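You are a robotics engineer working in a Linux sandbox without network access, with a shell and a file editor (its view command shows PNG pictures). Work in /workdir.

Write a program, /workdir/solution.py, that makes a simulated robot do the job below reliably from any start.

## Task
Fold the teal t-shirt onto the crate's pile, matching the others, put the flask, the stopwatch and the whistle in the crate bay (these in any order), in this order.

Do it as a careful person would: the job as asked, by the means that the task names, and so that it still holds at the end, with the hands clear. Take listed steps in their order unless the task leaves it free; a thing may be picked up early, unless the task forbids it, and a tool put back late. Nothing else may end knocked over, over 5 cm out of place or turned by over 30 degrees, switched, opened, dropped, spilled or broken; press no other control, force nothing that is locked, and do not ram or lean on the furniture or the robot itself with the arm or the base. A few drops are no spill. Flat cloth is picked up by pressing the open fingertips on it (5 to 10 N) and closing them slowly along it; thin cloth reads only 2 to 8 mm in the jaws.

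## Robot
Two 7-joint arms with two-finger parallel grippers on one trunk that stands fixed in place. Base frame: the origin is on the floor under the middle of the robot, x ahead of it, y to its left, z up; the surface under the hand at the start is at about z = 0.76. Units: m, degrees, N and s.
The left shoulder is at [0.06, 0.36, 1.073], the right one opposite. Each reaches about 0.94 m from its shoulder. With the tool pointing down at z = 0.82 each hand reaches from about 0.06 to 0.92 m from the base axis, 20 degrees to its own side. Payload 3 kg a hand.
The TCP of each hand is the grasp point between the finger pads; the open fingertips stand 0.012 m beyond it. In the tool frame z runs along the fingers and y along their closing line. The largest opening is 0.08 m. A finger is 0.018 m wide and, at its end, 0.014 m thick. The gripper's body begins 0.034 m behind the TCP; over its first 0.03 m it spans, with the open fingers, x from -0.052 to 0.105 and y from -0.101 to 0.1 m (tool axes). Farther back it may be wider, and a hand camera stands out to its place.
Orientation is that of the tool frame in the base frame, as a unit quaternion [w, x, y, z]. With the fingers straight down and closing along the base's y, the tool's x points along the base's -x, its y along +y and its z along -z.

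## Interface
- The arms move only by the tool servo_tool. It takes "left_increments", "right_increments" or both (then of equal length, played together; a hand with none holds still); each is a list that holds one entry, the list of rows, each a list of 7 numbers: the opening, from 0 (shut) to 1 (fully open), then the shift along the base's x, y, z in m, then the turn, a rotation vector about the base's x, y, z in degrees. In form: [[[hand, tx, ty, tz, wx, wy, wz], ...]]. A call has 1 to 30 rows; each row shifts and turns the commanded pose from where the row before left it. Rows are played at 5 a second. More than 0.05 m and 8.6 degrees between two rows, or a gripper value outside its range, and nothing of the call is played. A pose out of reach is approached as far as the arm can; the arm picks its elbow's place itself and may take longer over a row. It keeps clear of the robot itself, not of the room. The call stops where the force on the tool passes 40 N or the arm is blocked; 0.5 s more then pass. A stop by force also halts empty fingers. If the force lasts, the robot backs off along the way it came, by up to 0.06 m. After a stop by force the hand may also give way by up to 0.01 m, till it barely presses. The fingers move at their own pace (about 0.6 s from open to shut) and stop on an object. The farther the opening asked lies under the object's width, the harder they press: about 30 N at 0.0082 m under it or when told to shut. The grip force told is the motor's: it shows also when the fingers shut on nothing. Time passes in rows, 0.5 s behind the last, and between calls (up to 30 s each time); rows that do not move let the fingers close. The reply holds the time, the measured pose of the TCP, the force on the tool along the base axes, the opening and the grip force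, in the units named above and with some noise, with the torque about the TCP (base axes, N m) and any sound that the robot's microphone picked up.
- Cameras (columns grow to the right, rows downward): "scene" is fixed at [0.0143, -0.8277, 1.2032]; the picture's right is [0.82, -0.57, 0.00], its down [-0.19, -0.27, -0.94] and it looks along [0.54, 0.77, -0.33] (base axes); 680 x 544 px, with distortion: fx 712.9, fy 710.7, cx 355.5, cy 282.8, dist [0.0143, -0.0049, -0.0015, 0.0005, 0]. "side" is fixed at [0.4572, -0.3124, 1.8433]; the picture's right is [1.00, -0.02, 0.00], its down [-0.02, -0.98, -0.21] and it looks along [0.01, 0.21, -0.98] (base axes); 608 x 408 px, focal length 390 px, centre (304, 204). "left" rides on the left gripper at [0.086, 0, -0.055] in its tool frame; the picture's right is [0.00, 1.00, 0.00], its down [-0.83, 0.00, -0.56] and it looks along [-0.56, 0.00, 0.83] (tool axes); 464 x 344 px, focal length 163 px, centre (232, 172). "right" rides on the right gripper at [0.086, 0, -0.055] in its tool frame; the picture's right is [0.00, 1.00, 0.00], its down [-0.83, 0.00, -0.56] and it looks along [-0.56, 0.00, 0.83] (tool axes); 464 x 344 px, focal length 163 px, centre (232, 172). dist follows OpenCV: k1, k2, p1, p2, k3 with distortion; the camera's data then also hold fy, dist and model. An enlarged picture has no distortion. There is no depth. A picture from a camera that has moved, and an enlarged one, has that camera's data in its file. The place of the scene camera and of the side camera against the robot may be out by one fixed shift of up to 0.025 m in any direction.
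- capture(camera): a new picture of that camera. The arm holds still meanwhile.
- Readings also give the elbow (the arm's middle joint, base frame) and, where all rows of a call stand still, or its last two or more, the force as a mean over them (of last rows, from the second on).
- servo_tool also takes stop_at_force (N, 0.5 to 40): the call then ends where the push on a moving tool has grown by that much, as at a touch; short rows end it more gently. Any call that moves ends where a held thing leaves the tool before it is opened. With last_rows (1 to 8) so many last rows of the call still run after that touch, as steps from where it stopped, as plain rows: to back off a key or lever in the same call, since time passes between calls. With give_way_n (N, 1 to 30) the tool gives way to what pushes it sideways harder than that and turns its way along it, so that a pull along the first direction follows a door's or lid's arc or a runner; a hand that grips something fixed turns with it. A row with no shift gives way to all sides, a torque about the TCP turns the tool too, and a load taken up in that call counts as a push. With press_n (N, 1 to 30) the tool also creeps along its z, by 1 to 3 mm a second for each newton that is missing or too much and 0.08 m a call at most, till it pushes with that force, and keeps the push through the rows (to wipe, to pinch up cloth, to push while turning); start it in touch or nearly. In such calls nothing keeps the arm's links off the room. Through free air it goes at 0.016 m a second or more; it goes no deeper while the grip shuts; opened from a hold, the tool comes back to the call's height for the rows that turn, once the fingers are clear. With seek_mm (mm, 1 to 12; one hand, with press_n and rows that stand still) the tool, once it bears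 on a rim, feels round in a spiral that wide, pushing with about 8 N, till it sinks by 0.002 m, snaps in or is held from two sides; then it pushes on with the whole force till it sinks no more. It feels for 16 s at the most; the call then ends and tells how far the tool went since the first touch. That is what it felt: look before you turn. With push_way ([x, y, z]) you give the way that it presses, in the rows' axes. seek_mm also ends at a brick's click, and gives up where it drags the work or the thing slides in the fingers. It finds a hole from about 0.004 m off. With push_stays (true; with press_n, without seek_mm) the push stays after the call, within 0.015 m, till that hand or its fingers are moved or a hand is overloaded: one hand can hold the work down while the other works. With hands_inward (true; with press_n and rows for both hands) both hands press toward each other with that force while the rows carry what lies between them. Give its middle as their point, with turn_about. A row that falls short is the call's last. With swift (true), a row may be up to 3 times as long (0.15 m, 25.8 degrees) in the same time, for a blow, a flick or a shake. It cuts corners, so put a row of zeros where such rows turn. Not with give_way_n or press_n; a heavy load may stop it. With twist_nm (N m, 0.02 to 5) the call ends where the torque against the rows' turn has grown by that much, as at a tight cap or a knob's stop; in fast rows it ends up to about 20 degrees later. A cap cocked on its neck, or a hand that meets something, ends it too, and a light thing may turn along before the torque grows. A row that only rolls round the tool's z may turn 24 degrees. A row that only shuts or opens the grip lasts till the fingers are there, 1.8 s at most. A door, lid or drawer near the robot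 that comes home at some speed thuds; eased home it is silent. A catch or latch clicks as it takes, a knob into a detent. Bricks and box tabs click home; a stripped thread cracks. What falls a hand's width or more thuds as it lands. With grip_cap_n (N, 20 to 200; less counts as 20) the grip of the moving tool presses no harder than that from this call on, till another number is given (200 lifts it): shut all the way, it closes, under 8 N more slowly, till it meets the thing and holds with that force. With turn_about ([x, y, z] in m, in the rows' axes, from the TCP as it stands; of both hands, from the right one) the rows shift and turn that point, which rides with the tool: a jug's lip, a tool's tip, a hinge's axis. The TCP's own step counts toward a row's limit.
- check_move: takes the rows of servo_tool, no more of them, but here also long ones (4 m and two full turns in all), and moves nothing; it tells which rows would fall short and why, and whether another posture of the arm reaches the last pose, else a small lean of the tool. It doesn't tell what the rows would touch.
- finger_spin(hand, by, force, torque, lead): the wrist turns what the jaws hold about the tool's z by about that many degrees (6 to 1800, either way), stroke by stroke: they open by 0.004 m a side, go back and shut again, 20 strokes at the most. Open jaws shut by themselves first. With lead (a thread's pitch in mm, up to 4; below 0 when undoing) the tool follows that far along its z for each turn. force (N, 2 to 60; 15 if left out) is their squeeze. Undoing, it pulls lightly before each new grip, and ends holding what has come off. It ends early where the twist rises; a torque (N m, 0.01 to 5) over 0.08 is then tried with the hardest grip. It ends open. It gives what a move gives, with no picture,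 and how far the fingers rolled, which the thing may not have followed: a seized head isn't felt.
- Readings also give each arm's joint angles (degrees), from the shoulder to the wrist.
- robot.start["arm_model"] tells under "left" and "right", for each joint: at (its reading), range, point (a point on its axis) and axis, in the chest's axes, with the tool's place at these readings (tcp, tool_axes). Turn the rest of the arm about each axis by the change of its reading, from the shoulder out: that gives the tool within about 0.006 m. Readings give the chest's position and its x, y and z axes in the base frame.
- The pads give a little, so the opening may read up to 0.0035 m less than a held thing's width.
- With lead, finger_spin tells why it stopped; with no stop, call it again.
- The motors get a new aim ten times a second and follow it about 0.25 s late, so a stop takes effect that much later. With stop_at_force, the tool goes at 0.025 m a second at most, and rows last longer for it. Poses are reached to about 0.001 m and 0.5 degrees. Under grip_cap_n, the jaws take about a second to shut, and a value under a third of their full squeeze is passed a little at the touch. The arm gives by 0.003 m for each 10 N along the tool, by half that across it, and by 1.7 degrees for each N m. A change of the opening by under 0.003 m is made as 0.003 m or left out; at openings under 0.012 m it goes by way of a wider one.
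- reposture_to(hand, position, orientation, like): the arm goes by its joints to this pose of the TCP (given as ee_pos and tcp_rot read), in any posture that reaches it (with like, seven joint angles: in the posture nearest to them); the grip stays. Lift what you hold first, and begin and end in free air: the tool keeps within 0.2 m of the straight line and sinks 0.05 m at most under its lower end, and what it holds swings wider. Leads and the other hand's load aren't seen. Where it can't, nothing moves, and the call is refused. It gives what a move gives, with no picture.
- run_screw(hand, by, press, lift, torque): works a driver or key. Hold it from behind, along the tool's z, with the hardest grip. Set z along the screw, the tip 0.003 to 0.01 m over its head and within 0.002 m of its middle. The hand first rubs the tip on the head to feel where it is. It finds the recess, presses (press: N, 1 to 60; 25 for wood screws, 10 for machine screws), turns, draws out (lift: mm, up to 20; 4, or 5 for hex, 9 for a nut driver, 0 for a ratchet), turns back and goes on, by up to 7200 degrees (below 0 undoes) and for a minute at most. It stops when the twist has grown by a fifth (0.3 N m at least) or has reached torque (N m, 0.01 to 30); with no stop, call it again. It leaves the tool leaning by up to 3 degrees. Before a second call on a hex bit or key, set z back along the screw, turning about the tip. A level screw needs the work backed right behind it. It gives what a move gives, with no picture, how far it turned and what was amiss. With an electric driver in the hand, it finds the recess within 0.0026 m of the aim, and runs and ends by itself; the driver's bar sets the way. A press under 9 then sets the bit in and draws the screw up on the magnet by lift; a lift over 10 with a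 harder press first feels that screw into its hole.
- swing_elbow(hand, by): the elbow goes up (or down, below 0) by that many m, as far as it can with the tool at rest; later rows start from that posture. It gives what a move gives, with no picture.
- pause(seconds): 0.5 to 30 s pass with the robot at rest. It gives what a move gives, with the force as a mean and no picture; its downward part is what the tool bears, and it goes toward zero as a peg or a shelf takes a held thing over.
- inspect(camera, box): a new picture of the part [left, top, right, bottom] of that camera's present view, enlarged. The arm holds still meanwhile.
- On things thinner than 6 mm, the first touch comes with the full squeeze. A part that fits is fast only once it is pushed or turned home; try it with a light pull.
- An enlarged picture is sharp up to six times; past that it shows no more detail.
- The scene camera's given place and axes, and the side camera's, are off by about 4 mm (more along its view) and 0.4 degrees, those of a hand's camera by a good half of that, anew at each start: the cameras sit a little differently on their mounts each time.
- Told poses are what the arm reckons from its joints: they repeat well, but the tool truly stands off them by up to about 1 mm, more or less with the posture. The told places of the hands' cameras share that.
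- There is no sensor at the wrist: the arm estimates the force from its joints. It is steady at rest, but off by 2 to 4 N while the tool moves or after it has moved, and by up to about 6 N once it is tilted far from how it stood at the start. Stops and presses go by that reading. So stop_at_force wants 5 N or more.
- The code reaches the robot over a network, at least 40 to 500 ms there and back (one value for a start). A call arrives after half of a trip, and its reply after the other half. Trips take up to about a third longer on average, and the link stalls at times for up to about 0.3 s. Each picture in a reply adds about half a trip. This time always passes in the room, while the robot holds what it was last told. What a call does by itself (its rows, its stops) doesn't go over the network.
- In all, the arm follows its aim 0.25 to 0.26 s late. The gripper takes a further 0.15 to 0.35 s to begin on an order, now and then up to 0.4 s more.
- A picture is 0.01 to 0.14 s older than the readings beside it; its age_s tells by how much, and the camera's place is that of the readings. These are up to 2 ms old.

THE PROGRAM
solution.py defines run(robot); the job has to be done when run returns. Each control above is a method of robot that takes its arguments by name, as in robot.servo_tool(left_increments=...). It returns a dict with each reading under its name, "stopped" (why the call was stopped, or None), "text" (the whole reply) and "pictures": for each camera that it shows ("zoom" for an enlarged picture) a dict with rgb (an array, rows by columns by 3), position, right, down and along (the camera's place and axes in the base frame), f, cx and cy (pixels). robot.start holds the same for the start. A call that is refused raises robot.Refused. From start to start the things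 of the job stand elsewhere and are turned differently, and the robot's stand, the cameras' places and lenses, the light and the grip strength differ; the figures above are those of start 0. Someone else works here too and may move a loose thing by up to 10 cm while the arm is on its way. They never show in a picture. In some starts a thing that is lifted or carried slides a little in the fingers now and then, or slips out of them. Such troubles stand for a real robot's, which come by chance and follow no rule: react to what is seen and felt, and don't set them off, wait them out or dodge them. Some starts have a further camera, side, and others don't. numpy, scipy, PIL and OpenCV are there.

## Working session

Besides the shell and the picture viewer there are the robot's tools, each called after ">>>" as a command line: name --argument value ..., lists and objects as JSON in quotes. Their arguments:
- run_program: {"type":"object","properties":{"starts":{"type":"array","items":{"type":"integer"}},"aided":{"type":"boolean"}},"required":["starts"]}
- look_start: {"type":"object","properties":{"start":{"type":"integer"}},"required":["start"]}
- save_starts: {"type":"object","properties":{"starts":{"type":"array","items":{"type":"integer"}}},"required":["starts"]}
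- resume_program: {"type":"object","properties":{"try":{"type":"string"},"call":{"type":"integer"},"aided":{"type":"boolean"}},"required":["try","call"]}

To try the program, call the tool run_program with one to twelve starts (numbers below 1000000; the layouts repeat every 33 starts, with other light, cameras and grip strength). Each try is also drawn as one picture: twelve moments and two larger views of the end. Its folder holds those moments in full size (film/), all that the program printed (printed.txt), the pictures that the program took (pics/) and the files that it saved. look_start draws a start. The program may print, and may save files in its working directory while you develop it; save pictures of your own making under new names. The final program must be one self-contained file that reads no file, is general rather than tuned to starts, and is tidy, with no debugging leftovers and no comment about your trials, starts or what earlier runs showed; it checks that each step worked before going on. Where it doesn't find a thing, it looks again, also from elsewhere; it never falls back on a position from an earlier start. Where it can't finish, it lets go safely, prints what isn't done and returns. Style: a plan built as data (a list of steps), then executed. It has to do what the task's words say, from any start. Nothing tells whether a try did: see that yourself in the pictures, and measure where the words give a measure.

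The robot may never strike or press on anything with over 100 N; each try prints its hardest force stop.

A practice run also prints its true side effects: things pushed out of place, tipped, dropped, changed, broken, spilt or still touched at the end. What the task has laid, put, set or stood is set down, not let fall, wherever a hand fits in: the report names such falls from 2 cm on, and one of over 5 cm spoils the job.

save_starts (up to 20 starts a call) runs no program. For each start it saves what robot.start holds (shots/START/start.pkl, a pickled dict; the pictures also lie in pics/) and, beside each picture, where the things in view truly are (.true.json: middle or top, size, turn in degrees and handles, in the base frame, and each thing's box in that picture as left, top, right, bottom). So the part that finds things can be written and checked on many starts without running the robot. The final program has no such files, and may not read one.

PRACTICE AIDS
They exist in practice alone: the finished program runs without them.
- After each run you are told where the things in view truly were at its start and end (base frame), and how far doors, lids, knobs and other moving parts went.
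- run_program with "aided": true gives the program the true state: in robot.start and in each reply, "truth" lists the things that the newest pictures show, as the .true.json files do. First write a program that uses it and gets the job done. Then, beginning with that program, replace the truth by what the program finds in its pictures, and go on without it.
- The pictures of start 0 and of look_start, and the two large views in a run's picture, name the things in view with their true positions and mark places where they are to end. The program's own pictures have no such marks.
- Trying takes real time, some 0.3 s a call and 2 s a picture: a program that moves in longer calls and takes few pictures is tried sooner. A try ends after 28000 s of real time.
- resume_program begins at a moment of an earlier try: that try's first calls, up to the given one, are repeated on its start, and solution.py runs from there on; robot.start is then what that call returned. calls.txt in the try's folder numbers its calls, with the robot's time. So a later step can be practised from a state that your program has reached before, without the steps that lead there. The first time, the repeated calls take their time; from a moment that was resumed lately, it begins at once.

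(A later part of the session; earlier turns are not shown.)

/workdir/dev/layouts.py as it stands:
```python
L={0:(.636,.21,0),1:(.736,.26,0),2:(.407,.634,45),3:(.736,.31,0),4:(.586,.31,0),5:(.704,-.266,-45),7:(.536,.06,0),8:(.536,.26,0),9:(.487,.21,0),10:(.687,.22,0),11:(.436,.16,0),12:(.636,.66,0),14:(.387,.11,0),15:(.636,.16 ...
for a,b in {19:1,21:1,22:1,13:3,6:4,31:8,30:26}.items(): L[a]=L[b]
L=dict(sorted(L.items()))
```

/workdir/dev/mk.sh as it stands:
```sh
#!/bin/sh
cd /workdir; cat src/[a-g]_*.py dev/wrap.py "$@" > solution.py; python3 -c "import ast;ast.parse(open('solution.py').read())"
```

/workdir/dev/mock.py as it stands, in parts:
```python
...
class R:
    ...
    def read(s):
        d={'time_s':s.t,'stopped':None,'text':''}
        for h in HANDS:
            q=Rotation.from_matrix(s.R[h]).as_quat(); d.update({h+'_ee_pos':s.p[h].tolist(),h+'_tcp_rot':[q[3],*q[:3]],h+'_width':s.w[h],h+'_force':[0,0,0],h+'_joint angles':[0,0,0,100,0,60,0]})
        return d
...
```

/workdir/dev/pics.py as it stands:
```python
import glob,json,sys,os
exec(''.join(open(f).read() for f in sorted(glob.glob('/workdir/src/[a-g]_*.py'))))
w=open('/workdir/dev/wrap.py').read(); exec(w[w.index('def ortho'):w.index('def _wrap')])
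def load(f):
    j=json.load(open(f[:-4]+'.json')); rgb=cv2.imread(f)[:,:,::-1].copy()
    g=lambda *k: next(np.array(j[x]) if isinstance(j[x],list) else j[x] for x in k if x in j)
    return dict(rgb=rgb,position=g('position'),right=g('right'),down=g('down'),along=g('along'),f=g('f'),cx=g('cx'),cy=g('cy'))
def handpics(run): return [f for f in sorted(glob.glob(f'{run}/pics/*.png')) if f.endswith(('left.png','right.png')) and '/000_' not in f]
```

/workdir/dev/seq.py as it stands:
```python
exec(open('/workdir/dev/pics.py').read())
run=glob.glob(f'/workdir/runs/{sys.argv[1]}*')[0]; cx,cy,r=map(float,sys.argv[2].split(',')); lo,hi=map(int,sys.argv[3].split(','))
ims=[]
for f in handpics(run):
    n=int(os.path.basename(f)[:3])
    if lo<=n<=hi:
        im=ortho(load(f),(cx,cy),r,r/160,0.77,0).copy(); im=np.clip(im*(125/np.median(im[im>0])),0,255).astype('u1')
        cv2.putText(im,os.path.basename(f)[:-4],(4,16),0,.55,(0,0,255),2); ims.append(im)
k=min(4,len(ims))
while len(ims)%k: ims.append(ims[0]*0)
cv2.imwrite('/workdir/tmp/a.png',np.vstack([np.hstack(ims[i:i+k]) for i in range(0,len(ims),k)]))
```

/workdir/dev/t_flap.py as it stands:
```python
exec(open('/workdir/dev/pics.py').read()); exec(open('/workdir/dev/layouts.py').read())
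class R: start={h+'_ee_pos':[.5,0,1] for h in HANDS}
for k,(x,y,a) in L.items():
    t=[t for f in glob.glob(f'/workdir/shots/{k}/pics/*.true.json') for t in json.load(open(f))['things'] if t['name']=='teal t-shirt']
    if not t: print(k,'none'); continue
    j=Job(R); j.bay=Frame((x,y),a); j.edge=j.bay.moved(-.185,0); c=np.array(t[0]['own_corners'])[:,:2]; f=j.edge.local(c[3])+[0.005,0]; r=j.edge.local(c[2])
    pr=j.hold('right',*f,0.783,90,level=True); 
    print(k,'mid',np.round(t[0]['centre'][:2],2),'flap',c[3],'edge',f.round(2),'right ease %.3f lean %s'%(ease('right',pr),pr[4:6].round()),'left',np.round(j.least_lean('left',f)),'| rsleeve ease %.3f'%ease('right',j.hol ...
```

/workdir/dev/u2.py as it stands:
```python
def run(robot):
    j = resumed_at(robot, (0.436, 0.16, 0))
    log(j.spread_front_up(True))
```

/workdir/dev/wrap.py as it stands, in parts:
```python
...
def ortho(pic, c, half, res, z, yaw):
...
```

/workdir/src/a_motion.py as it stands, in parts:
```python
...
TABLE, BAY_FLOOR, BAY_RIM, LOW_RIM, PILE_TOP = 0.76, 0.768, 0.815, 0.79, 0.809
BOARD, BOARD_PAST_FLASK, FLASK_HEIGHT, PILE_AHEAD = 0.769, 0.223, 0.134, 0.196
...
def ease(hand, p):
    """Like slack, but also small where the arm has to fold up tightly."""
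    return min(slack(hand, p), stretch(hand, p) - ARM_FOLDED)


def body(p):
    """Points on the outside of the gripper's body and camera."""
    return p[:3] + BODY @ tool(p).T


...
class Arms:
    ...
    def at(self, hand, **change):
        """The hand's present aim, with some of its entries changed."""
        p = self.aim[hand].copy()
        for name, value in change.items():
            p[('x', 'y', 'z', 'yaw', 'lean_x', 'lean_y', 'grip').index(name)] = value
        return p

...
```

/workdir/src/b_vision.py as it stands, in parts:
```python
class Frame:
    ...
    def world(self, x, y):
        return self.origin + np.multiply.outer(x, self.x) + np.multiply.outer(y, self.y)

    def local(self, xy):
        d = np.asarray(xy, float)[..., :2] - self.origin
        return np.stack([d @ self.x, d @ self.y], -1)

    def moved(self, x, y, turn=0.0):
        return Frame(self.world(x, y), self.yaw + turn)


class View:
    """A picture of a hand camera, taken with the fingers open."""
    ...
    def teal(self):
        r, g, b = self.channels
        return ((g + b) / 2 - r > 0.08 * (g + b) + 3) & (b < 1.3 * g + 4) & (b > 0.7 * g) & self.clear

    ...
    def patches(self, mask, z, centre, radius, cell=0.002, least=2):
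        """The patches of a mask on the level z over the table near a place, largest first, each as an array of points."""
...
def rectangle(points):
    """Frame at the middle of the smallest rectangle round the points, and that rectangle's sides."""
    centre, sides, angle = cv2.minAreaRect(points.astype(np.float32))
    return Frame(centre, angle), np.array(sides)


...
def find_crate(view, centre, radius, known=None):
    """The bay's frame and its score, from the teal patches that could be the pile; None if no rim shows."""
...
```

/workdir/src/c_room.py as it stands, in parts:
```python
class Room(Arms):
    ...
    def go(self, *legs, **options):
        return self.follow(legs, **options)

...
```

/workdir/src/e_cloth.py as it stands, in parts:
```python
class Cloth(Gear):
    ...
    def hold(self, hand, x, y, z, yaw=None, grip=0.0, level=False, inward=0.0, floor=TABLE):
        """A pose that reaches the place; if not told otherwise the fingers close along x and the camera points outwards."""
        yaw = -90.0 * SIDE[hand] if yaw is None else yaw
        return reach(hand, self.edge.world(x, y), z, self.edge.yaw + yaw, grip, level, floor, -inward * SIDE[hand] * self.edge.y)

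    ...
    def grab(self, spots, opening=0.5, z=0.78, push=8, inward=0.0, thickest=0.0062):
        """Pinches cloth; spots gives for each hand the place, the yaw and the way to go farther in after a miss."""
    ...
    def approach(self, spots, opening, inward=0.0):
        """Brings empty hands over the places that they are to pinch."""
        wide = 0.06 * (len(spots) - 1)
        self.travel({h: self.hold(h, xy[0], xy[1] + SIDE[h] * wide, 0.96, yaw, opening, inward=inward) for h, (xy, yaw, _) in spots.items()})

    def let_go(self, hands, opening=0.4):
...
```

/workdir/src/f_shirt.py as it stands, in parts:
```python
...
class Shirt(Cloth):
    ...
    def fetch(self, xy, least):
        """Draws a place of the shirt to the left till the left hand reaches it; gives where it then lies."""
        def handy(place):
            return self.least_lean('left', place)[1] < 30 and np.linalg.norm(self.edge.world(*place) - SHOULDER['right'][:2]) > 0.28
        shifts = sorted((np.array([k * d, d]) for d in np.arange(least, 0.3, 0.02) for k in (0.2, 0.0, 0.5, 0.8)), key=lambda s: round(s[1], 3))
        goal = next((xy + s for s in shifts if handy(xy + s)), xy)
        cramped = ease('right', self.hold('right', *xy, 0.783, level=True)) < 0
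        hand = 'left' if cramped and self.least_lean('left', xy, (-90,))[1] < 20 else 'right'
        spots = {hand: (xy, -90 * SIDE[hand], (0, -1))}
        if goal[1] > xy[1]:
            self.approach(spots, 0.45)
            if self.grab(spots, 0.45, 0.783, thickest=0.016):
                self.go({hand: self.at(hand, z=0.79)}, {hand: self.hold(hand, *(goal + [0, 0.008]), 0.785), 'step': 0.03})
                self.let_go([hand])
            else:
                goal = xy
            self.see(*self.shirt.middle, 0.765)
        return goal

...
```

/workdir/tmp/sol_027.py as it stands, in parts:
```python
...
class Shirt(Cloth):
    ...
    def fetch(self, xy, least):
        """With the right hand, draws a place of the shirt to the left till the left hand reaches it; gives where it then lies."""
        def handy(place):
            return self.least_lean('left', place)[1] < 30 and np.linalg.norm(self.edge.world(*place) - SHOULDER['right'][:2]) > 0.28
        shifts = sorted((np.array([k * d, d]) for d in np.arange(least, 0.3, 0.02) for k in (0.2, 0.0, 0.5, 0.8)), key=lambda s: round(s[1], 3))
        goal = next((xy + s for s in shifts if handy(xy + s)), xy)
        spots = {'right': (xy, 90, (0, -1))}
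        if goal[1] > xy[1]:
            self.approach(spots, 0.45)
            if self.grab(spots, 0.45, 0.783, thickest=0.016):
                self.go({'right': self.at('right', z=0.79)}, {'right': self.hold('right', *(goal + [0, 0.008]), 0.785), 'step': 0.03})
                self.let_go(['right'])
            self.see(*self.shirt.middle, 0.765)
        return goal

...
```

>>> resume_program --try "029_start308" --call 5

```text
start 308: the program ran to its end; ended at 78 s after 23 calls; force stops 0; side effects: none; picture: runs/032_start308/film.png
truly, at the start (base frame, m): teal t-shirt middle [0.375, -0.439, 0.79], its own corners (two of the hem, then the upper outer ends) [[0.295, -0.434, 0.762], [0.37, -0.469, 0.765], [0.38, -0.525, 0.761], [0.304, -0.362, 0.761]], the middle of its top edge [0.477, -0.444, 0.769], 18% lying open; flask middle [0.314, 0.241, 0.836], turned -100.0 degrees; crate bay top [0.436, 0.16, 0.768], turned -90.0 degrees; stopwatch middle [0.311, 0.151, 0.778], turned -92.0 degrees; whistle middle [0.304, 0.062, 0.778], turned -80.0 degrees; folded teal t-shirt middle [0.632, 0.164, 0.799], turned -89.0 degrees; squad crate middle [0.58, 0.16, 0.787], turned -90.0 degrees; folded teal t-shirt middle [0.63, 0.161, 0.778], turned -91.0 degrees; gear board middle [0.31, 0.148, 0.764], turned -92.0 degrees
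truly, at the end (base frame, m): teal t-shirt middle [0.553, -0.261, 0.767], its own corners (two of the hem, then the upper outer ends) [[0.384, -0.072, 0.762], [0.339, -0.412, 0.772], [0.629, -0.523, 0.761], [0.642, -0.03, 0.774]], the middle of its top edge [0.513, -0.27, 0.762], 66% lying open; flask middle [0.314, 0.241, 0.836], turned -100.0 degrees; crate bay top [0.436, 0.16, 0.768], turned -90.0 degrees; stopwatch middle [0.311, 0.151, 0.778], turned -92.0 degrees; whistle middle [0.304, 0.062, 0.778], turned -80.0 degrees; table box right latch middle [0.403, 0.557, 0.879], turned to 148.0 degrees (shut 0.0, open 150.0); storage box middle [0.442, 0.726, 0.84], turned -103.0 degrees
truly, parts that move: table box right latch turns from 0 (shut) to 150 (open) degrees: 148 at the start, 148 to 148 on the way, 148 at the end; kitchen scale tare button slides from 0 (shut) to 2 (open) mm: -0 at the start, -0 to -0 on the way, -0 at the end; dial turns from 0 (shut) to 355 (open) degrees: 0 at the start, 0 to 0 on the way, 0 at the end; table box carry handle turns from 0 (shut) to 92 (open) degrees: -0 at the start, -0 to -0 on the way, -0 at the end
```

```bash
cd /workdir && cut -c1-220 runs/032_start308/log.txt
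```

```text
   10   0.0 > spread_front_up True
   10   0.0 > take_sleeves True
   14  10.9     9  l [0.407, 0.478, 1.149] w0.0799 f[-0.3, -0.3, 1.5] j3 -18 r [0.468, -0.394, 1.2] w0.0799 f[1.2, 2.0, -2.1] j3 -6
   18  10.9 untwist left [3.7, -37.2, -18.0, 140.3, -11.5, 75.7, -8.2] -> [-20.4, -35.2, 1.5, 140.6, 0.5, 74.4, -19.6] dur 2.6 None
   20  10.9 SEEN x [0.022, 0.234] y [-0.502, -0.7] sides [[-504, -636], [-502, -685], [-504, -699], [-514, -700], [-615, -655]] flask False print 1 [0.17, -0.562]
   28  20.3     19  l [0.301, -0.359, 0.96] w0.0350 f[2.2, -0.5, -1.3] j3 41 r [0.317, -0.78, 1.15] w0.0799 f[0.9, 1.1, -0.8] j3 -42
   30  20.3 untwist refused right [-11.8, -16.7, -42.0, 120.1, -11.8, 73.1, -49.0]
   34  20.3 untwist left [47.0, 52.6, 40.6, 65.7, -32.8, 72.4, -4.7] -> [75.7, 45.5, -6.5, 67.0, 5.3, 67.7, -21.3] dur 3.0 None
   35  24.7     5 stopped in row 3 (left hand): the arm was blocked (arm near the other arm); the commanded pose is now the measured one l [0.301, -0.358, 0.932] w0.0350 f[0.7, -0.6, -0.7] j3 -6
   35  24.7 STOPPED stopped in row 3 (left hand): the arm was blocked (arm near the other arm); the commanded pose is now the measured one {'left': [0.042, 0.037], 'right': []} ['stops so far: 1', 'stopped in row 3 (left
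   37  26.4     4  l [0.301, -0.359, 0.935] w0.0350 f[-0.2, -0.3, -0.1] j3 -6
   40  27.8     2  l [0.301, -0.359, 1.005] w0.0321 f[0.5, 0.2, -0.2] j3 -5
   47  33.2     18  l [0.406, 0.48, 1.15] w0.0321 f[1.2, -0.7, -0.7] j3 -38 r [0.436, -0.446, 1.2] w0.0799 f[0.9, 1.5, 0.9] j3 -8
   53  33.2 untwist left [31.6, -46.9, -38.4, 138.6, -27.3, 82.5, 6.9] -> [-29.8, -35.5, 8.7, 140.4, 5.1, 74.7, -24.3] dur 3.6 None
   54  33.2 SEEN x [0.022, 0.234] y [-0.501, -0.699] sides [[-503, -633], [-503, -683], [-499, -701], [-517, -698], [-608, -654]] flask False print 0 
   62  43.3     18  l [0.299, -0.301, 0.96] w0.0410 f[-0.2, 0.9, -0.2] j3 47 r [0.4, -0.589, 0.96] w0.0391 f[1.6, 0.7, 1.0] j3 -47
   66  43.3 untwist right [9.8, -14.7, -47.4, 146.9, -1.4, 50.5, -125.3] -> [-26.9, -10.1, -10.3, 146.7, 10.1, 51.1, -134.2] dur 2.3 None
   69  43.3 untwist left [29.8, 38.0, 46.7, 97.8, -31.3, 46.7, -2.6] -> [65.8, 27.9, 4.1, 99.5, 3.5, 41.4, -23.3] dur 2.3 None
   81  50.8     5  l [0.3, -0.36, 0.783] w0.0440 f[-0.9, 1.2, -1.3] j3 16 r [0.399, -0.531, 0.783] w0.0420 f[-0.8, 0.7, -0.5] j3 -3
  162  59.6     11  r [0.4, -0.531, 0.776] w0.0071 f[1.0, 0.4, 8.0] j3 -2 l [0.301, -0.361, 0.778] w0.0078 f[1.9, 1.5, 8.8] j3 16
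  162  59.6 PINCH right w0.0071 z0.7759 lean[ 0. 12.] yaw90 left w0.0078 z0.7778 lean[ -0. -12.] yaw-90
  181  61.5     2  l [0.298, -0.319, 0.854] w0.0076 f[-0.4, 0.3, -0.2] j3 17 r [0.399, -0.57, 0.858] w0.0029 f[1.6, 1.0, -1.6] j3 -16
  181  61.5 = take_sleeves True
  234  67.8     23  l [0.64, -0.062, 0.82] w0.0076 f[0.6, 0.0, -2.6] j3 9 r [0.64, -0.51, 0.82] w0.0029 f[0.4, -0.1, -0.5] j3 -8
  253  70.7     4  l [0.64, -0.06, 0.82] w0.0556 f[1.1, 0.3, -1.6] j3 9 r [0.641, -0.51, 0.821] w0.0560 f[0.4, -0.4, 0.5] j3 -8
  255  72.2     2  l [0.64, -0.06, 0.89] w0.0556 f[-0.1, -0.8, -0.5] j3 10 r [0.64, -0.51, 0.89] w0.0560 f[1.1, 0.3, 0.7] j3 -9
  259  76.9     15  l [0.407, 0.48, 1.15] w0.0556 f[0.8, 0.4, 0.0] j3 -12 r [0.508, -0.278, 1.2] w0.0799 f[0.6, -0.1, 0.5] j3 2
  261  76.9 SEEN x [0.092, 0.414] y [-0.201, -0.679] sides [[-256, -575], [-261, -581], [-255, -585], [-247, -611], [-197, -687]] flask [0.066, 0.089] print 0 
  261  76.9 = spread_front_up False
  261  76.9 False
```

```bash
cd /workdir && python3 - <<'E'
p='src/f_shirt.py'
s=open(p).read()
old=s[s.index("        cramped = ease('right'"):s.index("            else:\n                goal = xy")]
new='''        yaw = max((90, 110, 130, 150), key=lambda yaw: min(ease('right', self.hold('right', *xy, 0.775, yaw, level=True)), 0.0))
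        spots = {'right': (xy, yaw, (0, -1))}
        if goal[1] > xy[1]:
            self.approach(spots, 0.45)
            if self.grab(spots, 0.45, 0.783, thickest=0.016):
                self.go({'right': self.at('right', z=0.79)}, {'right': self.hold('right', *(goal + [0, 0.008]), 0.785, yaw), 'step': 0.03})
                self.let_go(['right'])
'''
s=s.replace(old,new).replace('"""Draws a place of the shirt to the left till','"""With the right hand, draws a place of the shirt to the left till')
open(p,'w').write(s)
E
cat >> dev/t_flap.py <<'E'
    if ease('right',pr)<0.02:
        for yaw in (90,110,130,150):
            p=j.hold('right',*f,0.775,yaw,level=True); print('      ',yaw,'%.3f'%ease('right',p),p[4:6].round(),'%.3f'%body(p)[:,2].min())
E
python3 dev/t_flap.py | grep -B1 "^   " | cut -c1-100; sh dev/mk.sh dev/u2.py
```

```text
2 mid [0.79 0.19] flap [0.692 0.236] edge [ 0.11 -0.48] right ease -0.078 lean [ 4. -4.] left [-90. 
       90 -0.079 [ 3. -3.] 0.808
       110 -0.048 [ 40. -19.] 0.768
       130 -0.013 [44. -4.] 0.768
       150 0.001 [37. 10.] 0.775
--
9 mid [ 0.43 -0.47] flap [ 0.377 -0.382] edge [ 0.08 -0.59] right ease 0.009 lean [0. 0.] left [-90.
       90 0.012 [0. 0.] 0.811
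       110 0.012 [0. 0.] 0.811
       130 0.012 [0. 0.] 0.811
       150 0.012 [0. 0.] 0.811
--
11 mid [ 0.38 -0.44] flap [ 0.304 -0.362] edge [ 0.06 -0.52] right ease -0.043 lean [ 0. 24.] left [
       90 -0.042 [ 0. 22.] 0.769
       110 -0.023 [-8. 21.] 0.769
       130 -0.005 [-14.  17.] 0.769
       150 0.001 [-17.  10.] 0.773
--
14 mid [ 0.32 -0.57] flap [ 0.253 -0.49 ] edge [ 0.06 -0.6 ] right ease -0.019 lean [ 0. 24.] left [
       90 -0.022 [ 0. 22.] 0.769
       110 -0.007 [-8. 21.] 0.769
       130 0.002 [-14.  17.] 0.769
       150 0.004 [-19.  11.] 0.769
--
18 mid [ 0.43 -0.46] flap [ 0.388 -0.362] edge [ 0.09 -0.56] right ease 0.019 lean [0. 0.] left [-90
       90 0.021 [0. 0.] 0.811
       110 0.021 [0. 0.] 0.811
       130 0.021 [0. 0.] 0.811
       150 0.021 [0. 0.] 0.811
--
20 mid [ 0.42 -0.55] flap [ 0.368 -0.457] edge [ 0.12 -0.52] right ease 0.014 lean [0. 0.] left [-70
       90 0.016 [0. 0.] 0.811
       110 0.016 [0. 0.] 0.811
       130 0.016 [0. 0.] 0.811
       150 0.016 [0. 0.] 0.811
--
27 mid [ 0.32 -0.65] flap [ 0.259 -0.562] edge [ 0.06 -0.57] right ease 0.003 lean [ 0. 12.] left [-
       90 0.001 [ 0. 10.] 0.792
       110 0.000 [-3.  8.] 0.796
       130 0.003 [-5.  6.] 0.796
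       150 0.002 [-7.  4.] 0.796
--
29 mid [ 0.38 -0.44] flap [ 0.328 -0.344] edge [ 0.08 -0.6 ] right ease -0.026 lean [ 0. 24.] left [
       90 -0.025 [ 0. 22.] 0.769
       110 -0.004 [-8. 21.] 0.769
       130 0.004 [-12.  14.] 0.777
       150 0.003 [-12.   7.] 0.785
```

>>> resume_program --try "029_start308" --call 5

```text
start 308: the program ran to its end; ended at 84 s after 24 calls; force stops 0; side effects: none; picture: runs/033_start308/film.png
truly, at the start (base frame, m): teal t-shirt middle [0.375, -0.439, 0.79], its own corners (two of the hem, then the upper outer ends) [[0.295, -0.434, 0.762], [0.37, -0.469, 0.765], [0.38, -0.525, 0.761], [0.304, -0.362, 0.761]], the middle of its top edge [0.477, -0.444, 0.769], 18% lying open; flask middle [0.314, 0.241, 0.836], turned -100.0 degrees; crate bay top [0.436, 0.16, 0.768], turned -90.0 degrees; stopwatch middle [0.311, 0.151, 0.778], turned -92.0 degrees; whistle middle [0.304, 0.062, 0.778], turned -80.0 degrees; folded teal t-shirt middle [0.632, 0.164, 0.799], turned -89.0 degrees; squad crate middle [0.58, 0.16, 0.787], turned -90.0 degrees; folded teal t-shirt middle [0.63, 0.161, 0.778], turned -91.0 degrees; gear board middle [0.31, 0.148, 0.764], turned -92.0 degrees
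truly, at the end (base frame, m): teal t-shirt middle [0.566, -0.268, 0.766], its own corners (two of the hem, then the upper outer ends) [[0.373, -0.088, 0.768], [0.363, -0.423, 0.771], [0.641, -0.521, 0.771], [0.655, -0.053, 0.766]], the middle of its top edge [0.521, -0.278, 0.762], 66% lying open; flask middle [0.314, 0.241, 0.836], turned -100.0 degrees; crate bay top [0.436, 0.16, 0.768], turned -90.0 degrees; stopwatch middle [0.311, 0.151, 0.778], turned -92.0 degrees; whistle middle [0.304, 0.062, 0.778], turned -80.0 degrees; table box right latch middle [0.403, 0.557, 0.879], turned to 148.0 degrees (shut 0.0, open 150.0); storage box middle [0.442, 0.726, 0.84], turned -103.0 degrees
truly, parts that move: table box right latch turns from 0 (shut) to 150 (open) degrees: 148 at the start, 148 to 148 on the way, 148 at the end; kitchen scale tare button slides from 0 (shut) to 2 (open) mm: -0 at the start, -0 to -0 on the way, -0 at the end; dial turns from 0 (shut) to 355 (open) degrees: 0 at the start, 0 to 0 on the way, 0 at the end; table box carry handle turns from 0 (shut) to 92 (open) degrees: -0 at the start, -0 to -0 on the way, -0 at the end
```

```bash
cd /workdir && cut -c1-220 runs/033_start308/log.txt
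```

```text
    8   0.0 > spread_front_up True
    8   0.0 > take_sleeves True
   12  10.9     9  l [0.407, 0.478, 1.149] w0.0799 f[-0.3, -0.3, 1.5] j3 -18 r [0.468, -0.394, 1.2] w0.0799 f[1.2, 2.0, -2.1] j3 -6
   14  10.9 untwist left [3.7, -37.2, -18.0, 140.3, -11.5, 75.7, -8.2] -> [-20.4, -35.2, 1.5, 140.6, 0.5, 74.4, -19.6] dur 2.6 None
   16  10.9 SEEN x [0.022, 0.234] y [-0.502, -0.7] sides [[-504, -636], [-502, -685], [-504, -699], [-514, -700], [-615, -655]] flask False print 1 [0.17, -0.562]
   22  20.2     21  l [0.406, 0.48, 1.149] w0.0799 f[2.0, 0.2, 1.0] j3 1 r [0.3, -0.358, 0.96] w0.0360 f[1.6, 1.7, -0.3] j3 -31
   25  20.2 untwist right [28.3, -41.3, -30.8, 167.3, -18.9, 69.7, -132.8] -> [2.3, -36.6, -2.0, 167.9, -1.2, 66.6, -148.1] dur 2.1 None
   31  24.3     5  r [0.3, -0.359, 0.784] w0.0360 f[-0.4, 0.1, 2.6] j3 -12
  121  32.8     11  r [0.3, -0.359, 0.778] w0.0069 f[0.8, 1.6, 7.6] j3 -11
  121  32.8 PINCH right w0.0069 z0.7783 lean[-21.  12.] yaw150
  153  34.7     4  r [0.347, -0.29, 0.782] w0.0066 f[0.2, 0.0, -0.7] j3 -10
  174  36.5     4  r [0.347, -0.29, 0.782] w0.0316 f[0.3, 0.1, -0.4] j3 -10
  186  37.8     2  r [0.347, -0.29, 0.853] w0.0316 f[0.8, 0.2, -1.4] j3 -15
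  192  43.5     24  r [0.435, -0.447, 1.201] w0.0797 f[1.0, -0.7, 0.3] j3 1
  194  43.5 SEEN x [0.036, 0.232] y [-0.441, -0.695] sides [[-490, -651], [-439, -659], [-457, -695], [-477, -689], [-523, -654]] flask False print 23 [0.184, -0.552]
  201  48.8     17  l [0.348, -0.237, 0.961] w0.0400 f[0.9, -0.5, 0.5] j3 36 r [0.391, -0.584, 0.96] w0.0398 f[1.5, -1.3, 1.5] j3 -36
  203  48.8 untwist right [-2.2, -14.6, -35.6, 149.1, 1.7, 49.9, -127.7] -> [-26.9, -12.0, -10.5, 148.8, 9.8, 50.5, -133.9] dur 1.9 None
  205  48.8 untwist left [29.5, 26.5, 36.6, 108.6, -15.3, 39.9, -17.7] -> [58.4, 21.8, 5.4, 108.9, 5.3, 39.2, -31.1] dur 2.2 None
  211  55.0     5  l [0.348, -0.296, 0.783] w0.0440 f[1.1, -0.6, 0.4] j3 6 r [0.39, -0.523, 0.783] w0.0437 f[0.4, 0.9, -0.3] j3 -4
  299  64.4     11  r [0.391, -0.524, 0.776] w0.0078 f[0.2, -0.2, 8.2] j3 -3 l [0.349, -0.297, 0.776] w0.0078 f[-0.1, 0.2, 8.7] j3 6
  299  64.4 PINCH right w0.0078 z0.7755 lean[ 0. 12.] yaw90 left w0.0078 z0.7755 lean[ -0. -12.] yaw-90
  321  66.6     2  l [0.347, -0.256, 0.855] w0.0069 f[1.1, 0.4, -0.4] j3 2 r [0.39, -0.564, 0.858] w0.0071 f[0.0, 0.3, 0.2] j3 -18
  321  66.6 = take_sleeves True
  381  72.7     22  l [0.639, -0.061, 0.821] w0.0069 f[-0.5, -0.2, -0.2] j3 -3 r [0.64, -0.51, 0.82] w0.0073 f[2.5, 0.9, -1.0] j3 -8
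  398  75.8     4  l [0.639, -0.061, 0.821] w0.0559 f[-0.5, 0.5, -0.1] j3 -3 r [0.641, -0.51, 0.82] w0.0561 f[1.1, 0.8, 0.5] j3 -8
  399  77.2     2  l [0.639, -0.06, 0.891] w0.0559 f[2.7, 0.0, -0.6] j3 -4 r [0.639, -0.509, 0.89] w0.0561 f[0.8, -0.5, 1.5] j3 -9
  403  81.4     15  l [0.406, 0.48, 1.149] w0.0559 f[1.7, 0.5, -0.6] j3 -24 r [0.508, -0.279, 1.2] w0.0799 f[-0.3, 0.7, -0.7] j3 1
  407  81.4 untwist left [10.9, -38.6, -23.9, 139.8, -15.2, 77.0, -4.4] -> [-22.2, -34.9, 2.6, 140.3, 1.4, 74.7, -20.4] dur 2.0 None
  408  81.4 SEEN x [0.112, 0.428] y [-0.207, -0.685] sides [[-251, -587], [-253, -587], [-253, -593], [-247, -619], [-205, -693]] flask [0.066, 0.088] print 0 
  408  81.4 = spread_front_up True
  408  81.4 True
```

```bash
cd /workdir && cat src/[a-g]_*.py > solution.py && python3 -c "import ast;ast.parse(open('solution.py').read())"
```

```text
(no output)
```

>>> run_program --starts '[309,310,311,312,313,314]'

```text
start 309: the program ran to its end; ended at 451 s after 209 calls; force stops 0; side effects: none; picture: runs/034_start309/film.png
truly, at the start (base frame, m): teal t-shirt middle [0.576, 0.059, 0.79], its own corners (two of the hem, then the upper outer ends) [[0.498, 0.079, 0.762], [0.565, 0.03, 0.765], [0.565, -0.026, 0.761], [0.52, 0.148, 0.761]], the middle of its top edge [0.676, 0.035, 0.769], 18% lying open; flask middle [0.51, 0.716, 0.836], turned -98.0 degrees; crate bay top [0.636, 0.66, 0.768], turned -90.0 degrees; stopwatch middle [0.511, 0.626, 0.778], turned -90.0 degrees; whistle middle [0.508, 0.536, 0.778], turned -78.0 degrees; gear board middle [0.51, 0.623, 0.764], turned -90.0 degrees
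truly, at the end (base frame, m): teal t-shirt middle [0.82, 0.655, 0.825], its own corners (two of the hem, then the upper outer ends) [[0.913, 0.668, 0.821], [0.917, 0.6, 0.819], [0.834, 0.588, 0.818], [0.824, 0.709, 0.825]], the middle of its top edge [0.924, 0.662, 0.813], 27% lying open; flask middle [0.635, 0.763, 0.835], turned -141.0 degrees; crate bay top [0.63, 0.661, 0.768], turned -95.0 degrees; stopwatch middle [0.629, 0.63, 0.777], turned -130.0 degrees; whistle middle [0.611, 0.573, 0.777], turned 14.0 degrees; squad crate middle [0.774, 0.65, 0.787], turned -95.0 degrees; gear board middle [0.51, 0.623, 0.764], turned -90.0 degrees; folded teal t-shirt middle [0.826, 0.651, 0.799], turned -94.0 degrees; folded teal t-shirt middle [0.823, 0.648, 0.778], turned -96.0 degrees
truly, parts that move: kitchen scale tare button slides from 0 (shut) to 2 (open) mm: -0 at the start, -0 to -0 on the way, -0 at the end; table box carry handle turns from 0 (shut) to 92 (open) degrees: -0 at the start, -0 to -0 on the way, -0 at the end; dial turns from 0 (shut) to 355 (open) degrees: 0 at the start, 0 to 0 on the way, 0 at the end; table box right latch turns from 0 (shut) to 150 (open) degrees: 148 at the start, 148 to 148 on the way, 148 at the end
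Not done: see that it matches the pile (the shirt does not match the pile).

start 310: the program ran to its end; ended at 518 s after 217 calls; force stops 0; side effects: none; picture: runs/034_start310/film.png
truly, at the start (base frame, m): teal t-shirt middle [0.695, -0.268, 0.79], its own corners (two of the hem, then the upper outer ends) [[0.625, -0.227, 0.762], [0.676, -0.292, 0.765], [0.66, -0.347, 0.761], [0.664, -0.167, 0.761]], the middle of its top edge [0.784, -0.317, 0.769], 18% lying open; flask middle [0.621, 0.377, 0.836], turned -102.0 degrees; crate bay top [0.736, 0.31, 0.768], turned -90.0 degrees; stopwatch middle [0.616, 0.287, 0.778], turned -94.0 degrees; whistle middle [0.606, 0.198, 0.778], turned -82.0 degrees; gear board middle [0.614, 0.284, 0.764], turned -94.0 degrees
truly, at the end (base frame, m): teal t-shirt middle [0.927, 0.311, 0.821], its own corners (two of the hem, then the upper outer ends) [[1.055, 0.35, 0.827], [1.043, 0.258, 0.822], [0.864, 0.218, 0.825], [0.945, 0.304, 0.814]], the middle of its top edge [1.043, 0.316, 0.824], 31% lying open; flask middle [0.739, 0.407, 0.835], turned -91.0 degrees; crate bay top [0.744, 0.309, 0.768], turned -89.0 degrees; stopwatch middle [0.747, 0.276, 0.777], turned -127.0 degrees; whistle middle [0.753, 0.228, 0.777], turned -155.0 degrees; gear board middle [0.615, 0.284, 0.764], turned -94.0 degrees; squad crate middle [0.888, 0.31, 0.787], turned -89.0 degrees; folded teal t-shirt middle [0.94, 0.315, 0.799], turned -89.0 degrees; folded teal t-shirt middle [0.937, 0.312, 0.778], turned -90.0 degrees
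truly, parts that move: kitchen scale tare button slides from 0 (shut) to 2 (open) mm: -0 at the start, -0 to -0 on the way, -0 at the end; dial turns from 0 (shut) to 355 (open) degrees: 0 at the start, 0 to 0 on the way, 0 at the end; table box carry handle turns from 0 (shut) to 92 (open) degrees: -0 at the start, -0 to -0 on the way, -0 at the end; table box right latch turns from 0 (shut) to 150 (open) degrees: 148 at the start, 148 to 148 on the way, 148 at the end

start 311: the program ran to its end; ended at 432 s after 185 calls; force stops 0; side effects: none; picture: runs/034_start311/film.png
truly, at the start (base frame, m): teal t-shirt middle [0.316, -0.574, 0.79], its own corners (two of the hem, then the upper outer ends) [[0.237, -0.561, 0.762], [0.308, -0.604, 0.765], [0.312, -0.66, 0.761], [0.253, -0.49, 0.761]], the middle of its top edge [0.417, -0.589, 0.769], 18% lying open; flask middle [0.275, 0.193, 0.836], turned -98.0 degrees; crate bay top [0.387, 0.108, 0.768], turned -89.0 degrees; stopwatch middle [0.276, 0.103, 0.778], turned -90.0 degrees; whistle middle [0.273, 0.013, 0.778], turned -78.0 degrees; squad crate middle [0.531, 0.11, 0.787], turned -89.0 degrees; folded teal t-shirt middle [0.583, 0.116, 0.799], turned -88.0 degrees; gear board middle [0.275, 0.1, 0.764], turned -90.0 degrees; folded teal t-shirt middle [0.58, 0.113, 0.778], turned -90.0 degrees; table box carry handle middle [0.837, -0.39, 0.777], turned to -0.0 degrees (shut 0.0, open 92.0); box lid middle [0.85, -0.39, 0.766], turned -92.0 degrees
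truly, at the end (base frame, m): teal t-shirt middle [0.568, 0.116, 0.822], its own corners (two of the hem, then the upper outer ends) [[0.658, 0.151, 0.829], [0.66, 0.08, 0.826], [0.613, 0.1, 0.814], [0.579, 0.174, 0.82]], the middle of its top edge [0.689, 0.13, 0.811], 29% lying open; flask middle [0.381, 0.206, 0.835], turned -59.0 degrees; crate bay top [0.387, 0.108, 0.768], turned -89.0 degrees; stopwatch middle [0.391, 0.073, 0.777], turned -129.0 degrees; whistle middle [0.376, 0.015, 0.777], turned 21.0 degrees; table box right latch middle [0.363, 0.521, 0.879], turned to 148.0 degrees (shut 0.0, open 150.0); storage box middle [0.365, 0.695, 0.84], turned -91.0 degrees; gear board middle [0.275, 0.1, 0.764], turned -90.0 degrees; squad crate middle [0.531, 0.11, 0.787], turned -89.0 degrees; folded teal t-shirt middle [0.583, 0.116, 0.799], turned -88.0 degrees; table box left latch middle [0.367, 0.868, 0.879], turned to 148.0 degrees (shut 0.0, open 150.0); folded teal t-shirt middle [0.58, 0.113, 0.778], turned -90.0 degrees
truly, parts that move: table box carry handle turns from 0 (shut) to 92 (open) degrees: -0 at the start, -0 to -0 on the way, -0 at the end; table box right latch turns from 0 (shut) to 150 (open) degrees: 148 at the start, 148 to 148 on the way, 148 at the end; kitchen scale tare button slides from 0 (shut) to 2 (open) mm: -0 at the start, -0 to -0 on the way, -0 at the end; dial turns from 0 (shut) to 355 (open) degrees: 0 at the start, 0 to 0 on the way, 0 at the end; table box left latch turns from 0 (shut) to 150 (open) degrees: 148 at the start, 148 to 148 on the way, 148 at the end

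start 312: the program ran to its end; ended at 502 s after 193 calls; force stops 1, the hardest at 40 N; side effects: none; picture: runs/034_start312/film.png
truly, at the start (base frame, m): teal t-shirt middle [0.571, -0.525, 0.79], its own corners (two of the hem, then the upper outer ends) [[0.493, -0.505, 0.762], [0.56, -0.554, 0.765], [0.559, -0.611, 0.761], [0.516, -0.436, 0.761]], the middle of its top edge [0.67, -0.55, 0.769], 18% lying open; flask middle [0.498, 0.123, 0.836], turned 74.0 degrees; crate bay top [0.636, 0.16, 0.768], turned -90.0 degrees; stopwatch middle [0.51, 0.212, 0.778], turned 81.0 degrees; whistle middle [0.527, 0.3, 0.778], turned 94.0 degrees; gear board middle [0.512, 0.215, 0.764], turned 82.0 degrees; squad crate middle [0.78, 0.16, 0.787], turned -90.0 degrees; folded teal t-shirt middle [0.832, 0.164, 0.799], turned -89.0 degrees; folded teal t-shirt middle [0.83, 0.161, 0.778], turned -91.0 degrees; table box right latch middle [0.594, 0.544, 0.879], turned to 148.0 degrees (shut 0.0, open 150.0)
truly, at the end (base frame, m): teal t-shirt middle [0.824, 0.157, 0.823], its own corners (two of the hem, then the upper outer ends) [[0.948, 0.174, 0.819], [0.944, 0.131, 0.823], [0.822, 0.093, 0.821], [0.761, 0.208, 0.821]], the middle of its top edge [0.932, 0.163, 0.823], 28% lying open; flask middle [0.642, 0.259, 0.835], turned 102.0 degrees; crate bay top [0.644, 0.158, 0.768], turned -90.0 degrees; stopwatch middle [0.64, 0.128, 0.777], turned 53.0 degrees; whistle middle [0.633, 0.066, 0.777], turned 19.0 degrees; squad crate middle [0.788, 0.158, 0.787], turned -90.0 degrees; gear board middle [0.512, 0.215, 0.764], turned 82.0 degrees; folded teal t-shirt middle [0.84, 0.162, 0.799], turned -89.0 degrees; folded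 teal t-shirt middle [0.837, 0.159, 0.778], turned -91.0 degrees
truly, parts that move: table box right latch turns from 0 (shut) to 150 (open) degrees: 148 at the start, 148 to 148 on the way, 148 at the end; dial turns from 0 (shut) to 355 (open) degrees: 0 at the start, 0 to 0 on the way, 0 at the end; table box carry handle turns from 0 (shut) to 92 (open) degrees: -0 at the start, -0 to -0 on the way, -0 at the end; kitchen scale tare button slides from 0 (shut) to 2 (open) mm: -0 at the start, -0 to -0 on the way, -0 at the end

start 313: the program ran to its end; ended at 470 s after 190 calls; force stops 0; side effects: none; picture: runs/034_start313/film.png
truly, at the start (base frame, m): teal t-shirt middle [0.626, -0.313, 0.79], its own corners (two of the hem, then the upper outer ends) [[0.546, -0.303, 0.762], [0.619, -0.343, 0.765], [0.626, -0.399, 0.761], [0.559, -0.232, 0.761]], the middle of its top edge [0.728, -0.323, 0.769], 18% lying open; flask middle [0.563, 0.322, 0.836], turned -100.0 degrees; crate bay top [0.686, 0.26, 0.768], turned -90.0 degrees; stopwatch middle [0.561, 0.232, 0.778], turned -92.0 degrees; whistle middle [0.554, 0.142, 0.778], turned -80.0 degrees; gear board middle [0.559, 0.229, 0.764], turned -92.0 degrees; squad crate middle [0.83, 0.26, 0.787], turned -90.0 degrees
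truly, at the end (base frame, m): teal t-shirt middle [0.878, 0.259, 0.823], its own corners (two of the hem, then the upper outer ends) [[0.988, 0.265, 0.822], [0.99, 0.213, 0.823], [0.903, 0.193, 0.818], [0.876, 0.355, 0.824]], the middle of its top edge [0.987, 0.271, 0.826], 28% lying open; flask middle [0.691, 0.358, 0.835], turned -94.0 degrees; crate bay top [0.694, 0.258, 0.768], turned -90.0 degrees; stopwatch middle [0.696, 0.224, 0.777], turned -128.0 degrees; whistle middle [0.709, 0.174, 0.777], turned -161.0 degrees; gear board middle [0.559, 0.229, 0.764], turned -92.0 degrees; squad crate middle [0.838, 0.259, 0.787], turned -90.0 degrees; folded teal t-shirt middle [0.89, 0.264, 0.799], turned -89.0 degrees; folded teal t-shirt middle [0.888, 0.261, 0.778], turned -90.0 degrees
truly, parts that move: table box right latch turns from 0 (shut) to 150 (open) degrees: 148 at the start, 148 to 148 on the way, 148 at the end; dial turns from 0 (shut) to 355 (open) degrees: 0 at the start, 0 to 0 on the way, 0 at the end; table box carry handle turns from 0 (shut) to 92 (open) degrees: -0 at the start, -0 to -0 on the way, -0 at the end; kitchen scale tare button slides from 0 (shut) to 2 (open) mm: -0 at the start, -0 to -0 on the way, -0 at the end

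start 314: the program ran to its end; ended at 463 s after 201 calls; force stops 1, the hardest at 40 N; side effects: none; picture: runs/034_start314/film.png
truly, at the start (base frame, m): teal t-shirt middle [0.623, -0.491, 0.79], its own corners (two of the hem, then the upper outer ends) [[0.549, -0.461, 0.762], [0.608, -0.518, 0.765], [0.6, -0.574, 0.761], [0.58, -0.395, 0.761]], the middle of its top edge [0.718, -0.528, 0.769], 18% lying open; flask middle [0.574, 0.414, 0.836], turned -100.0 degrees; crate bay top [0.686, 0.21, 0.768], turned -90.0 degrees; stopwatch middle [0.572, 0.324, 0.778], turned -92.0 degrees; whistle middle [0.566, 0.234, 0.778], turned -80.0 degrees; gear board middle [0.571, 0.321, 0.764], turned -92.0 degrees
truly, at the end (base frame, m): teal t-shirt middle [0.888, 0.208, 0.822], its own corners (two of the hem, then the upper outer ends) [[1.008, 0.314, 0.792], [0.966, 0.199, 0.825], [0.937, 0.206, 0.817], [0.927, 0.244, 0.814]], the middle of its top edge [1.005, 0.202, 0.811], 31% lying open; flask middle [0.692, 0.302, 0.835], turned -106.0 degrees; crate bay top [0.693, 0.203, 0.768], turned -90.0 degrees; stopwatch middle [0.697, 0.167, 0.777], turned -119.0 degrees; whistle middle [0.704, 0.116, 0.777], turned -162.0 degrees; squad crate middle [0.837, 0.203, 0.787], turned -90.0 degrees; folded teal t-shirt middle [0.889, 0.207, 0.799], turned -90.0 degrees; gear board middle [0.571, 0.321, 0.764], turned -92.0 degrees; folded teal t-shirt middle [0.886, 0.204, 0.778], turned -91.0 degrees
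truly, parts that move: table box right latch turns from 0 (shut) to 150 (open) degrees: 148 at the start, 148 to 148 on the way, 148 at the end; kitchen scale tare button slides from 0 (shut) to 2 (open) mm: -0 at the start, -0 to -0 on the way, -0 at the end; dial turns from 0 (shut) to 355 (open) degrees: 0 at the start, 0 to 0 on the way, 0 at the end; table box carry handle turns from 0 (shut) to 92 (open) degrees: -0 at the start, -0 to -0 on the way, -0 at the end
```

```bash
cd /workdir && python3 dev/pile2.py 034
```

```text
034_start309 238_left.png x [-134 -127   99  114] y [-109 -101  110  115] size [0.248 0.224] fill 0.85
034_start310 257_left.png x [-138 -132  106  120] y [-124 -118  110  114] size [0.258 0.238] fill 0.88
034_start311 219_left.png x [-129 -123  101  108] y [-112 -107  108  113] size [0.237 0.225] fill 0.93
034_start312 229_left.png x [-130 -124  104  111] y [-116 -110   94   99] size [0.241 0.215] fill 0.92
034_start313 222_left.png x [-134 -128  100  110] y [-112 -106   96  104] size [0.244 0.216] fill 0.89
034_start314 235_left.png x [-134 -128  111  121] y [-120 -113  115  119] size [0.255 0.24 ] fill 0.87
```

View /workdir/tmp/a.png

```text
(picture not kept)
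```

```bash
cd /workdir; for s in 309 312 314; do cat runs/034_start$s/printed.txt | head -5; done; python3 - <<'E'
exec(open('/workdir/dev/pics.py').read())
for f in handpics('/workdir/runs/034_start309'):
    p=load(f); print(os.path.basename(f), p['position'].round(2), end='; ')
E
echo; python3 dev/seq.py 034_start309 0.72,0.3,0.42 120,175
```

```text
Not done: see that it matches the pile (the shirt does not match the pile).
002_left.png [0.33 0.33 1.35]; 003_right.png [ 0.33 -0.33  1.35]; 007_left.png [0.59 0.61 1.21]; 011_right.png [0.5  0.07 1.26]; 022_right.png [0.49 0.03 1.27]; 037_right.png [0.46 0.14 1.25]; 050_left.png [0.62 0.19 1.27]; 068_left.png [0.62 0.19 1.27]; 088_left.png [0.62 0.19 1.27]; 102_left.png [0.61 0.2  1.26]; 104_left.png [0.59 0.64 1.21]; 111_right.png [ 0.51 -0.01  1.27]; 127_left.png [0.51 0.29 1.22]; 129_right.png [ 0.51 -0.01  1.27]; 143_left.png [0.65 0.32 1.22]; 157_left.png [0.6  0.65 1.21]; 170_left.png [0.6  0.65 1.21]; 172_left.png [0.58 0.64 1.2 ]; 174_left.png [0.55 0.67 1.18]; 177_left.png [0.44 0.67 1.03]; 189_left.png [0.58 0.65 1.21]; 191_left.png [0.55 0.67 1.18]; 194_left.png [0.58 0.64 1.2 ]; 196_left.png [0.55 0.67 1.18]; 200_left.png [0.44 0.58 0.94]; 214_left.png [0.58 0.64 1.21]; 216_left.png [0.55 0.67 1.18]; 219_left.png [0.58 0.64 1.21]; 221_left.png [0.55 0.67 1.18]; 224_left.png [0.52 0.61 0.94]; 238_left.png [0.58 0.64 1.2 ]; 240_left.png [0.55 0.67 1.18]; 243_left.png [0.53 0.79 1.13]; 246_left.png [0.58 0.52 1.14]; 
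```

View /workdir/tmp/a.png

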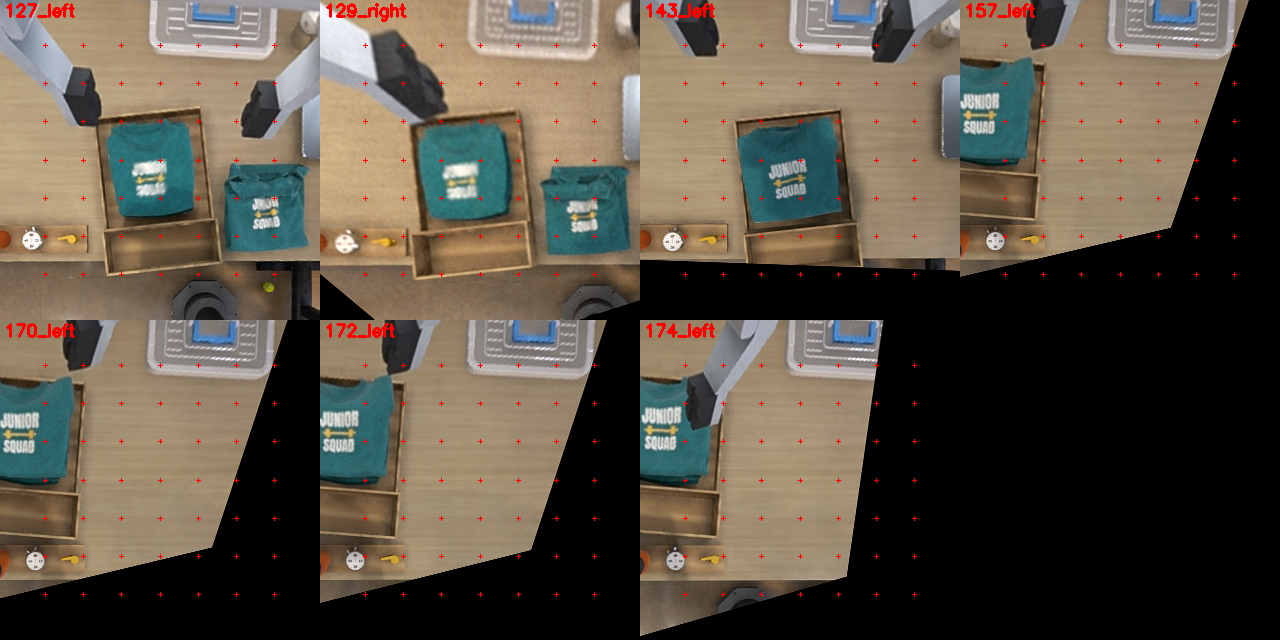

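```bash
cd /workdir && python3 - <<'E'
exec(open('/workdir/dev/pics.py').read())
r='/workdir/runs/034_start309/pics/'
v=View(load(r+'127_left.png')); fit=find_crate(v,np.array([0.7,0.3]),0.3); b=fit[0]; print(b.origin,b.yaw,fit[1])
v=View(load(r+'143_left.png')); f2=find_crate(v,b.world(.196,0),.3,b); print(f2[0].origin,f2[0].yaw,f2[1])
for bb in (b,f2[0]):
    pile=bb.moved(PILE_AHEAD,.004)
    P=v.patches(v.teal(),PILE_TOP+.017,pile.origin,.25)[0]; e=np.percentile(pile.local(P),[.5,99.5],axis=0); print(e.round(3), (e[1]-e[0]).round(3))
im=ortho(v.camera,pile.origin,.19,.0007,.826,pile.yaw).copy(); n=im.shape[0]/2
for m,col in ((0,(0,255,255)),(.025,(0,0,255))): cv2.rectangle(im,(int(n-(.1075+m)/.0007),int(n-(.122+m)/.0007)),(int(n+(.1075+m)/.0007),int(n+(.122+m)/.0007)),col,1)
cv2.imwrite('/workdir/tmp/a.png',im)
E
```

```text
[0.49364007 0.29623656] 6.130120277404785 0.17808108
[0.49466356 0.29594459] 6.188785552978516 0.13724554
[[-0.109 -0.103]
 [ 0.104  0.114]] [0.214 0.217]
[[-0.11  -0.103]
 [ 0.104  0.114]] [0.214 0.217]
```

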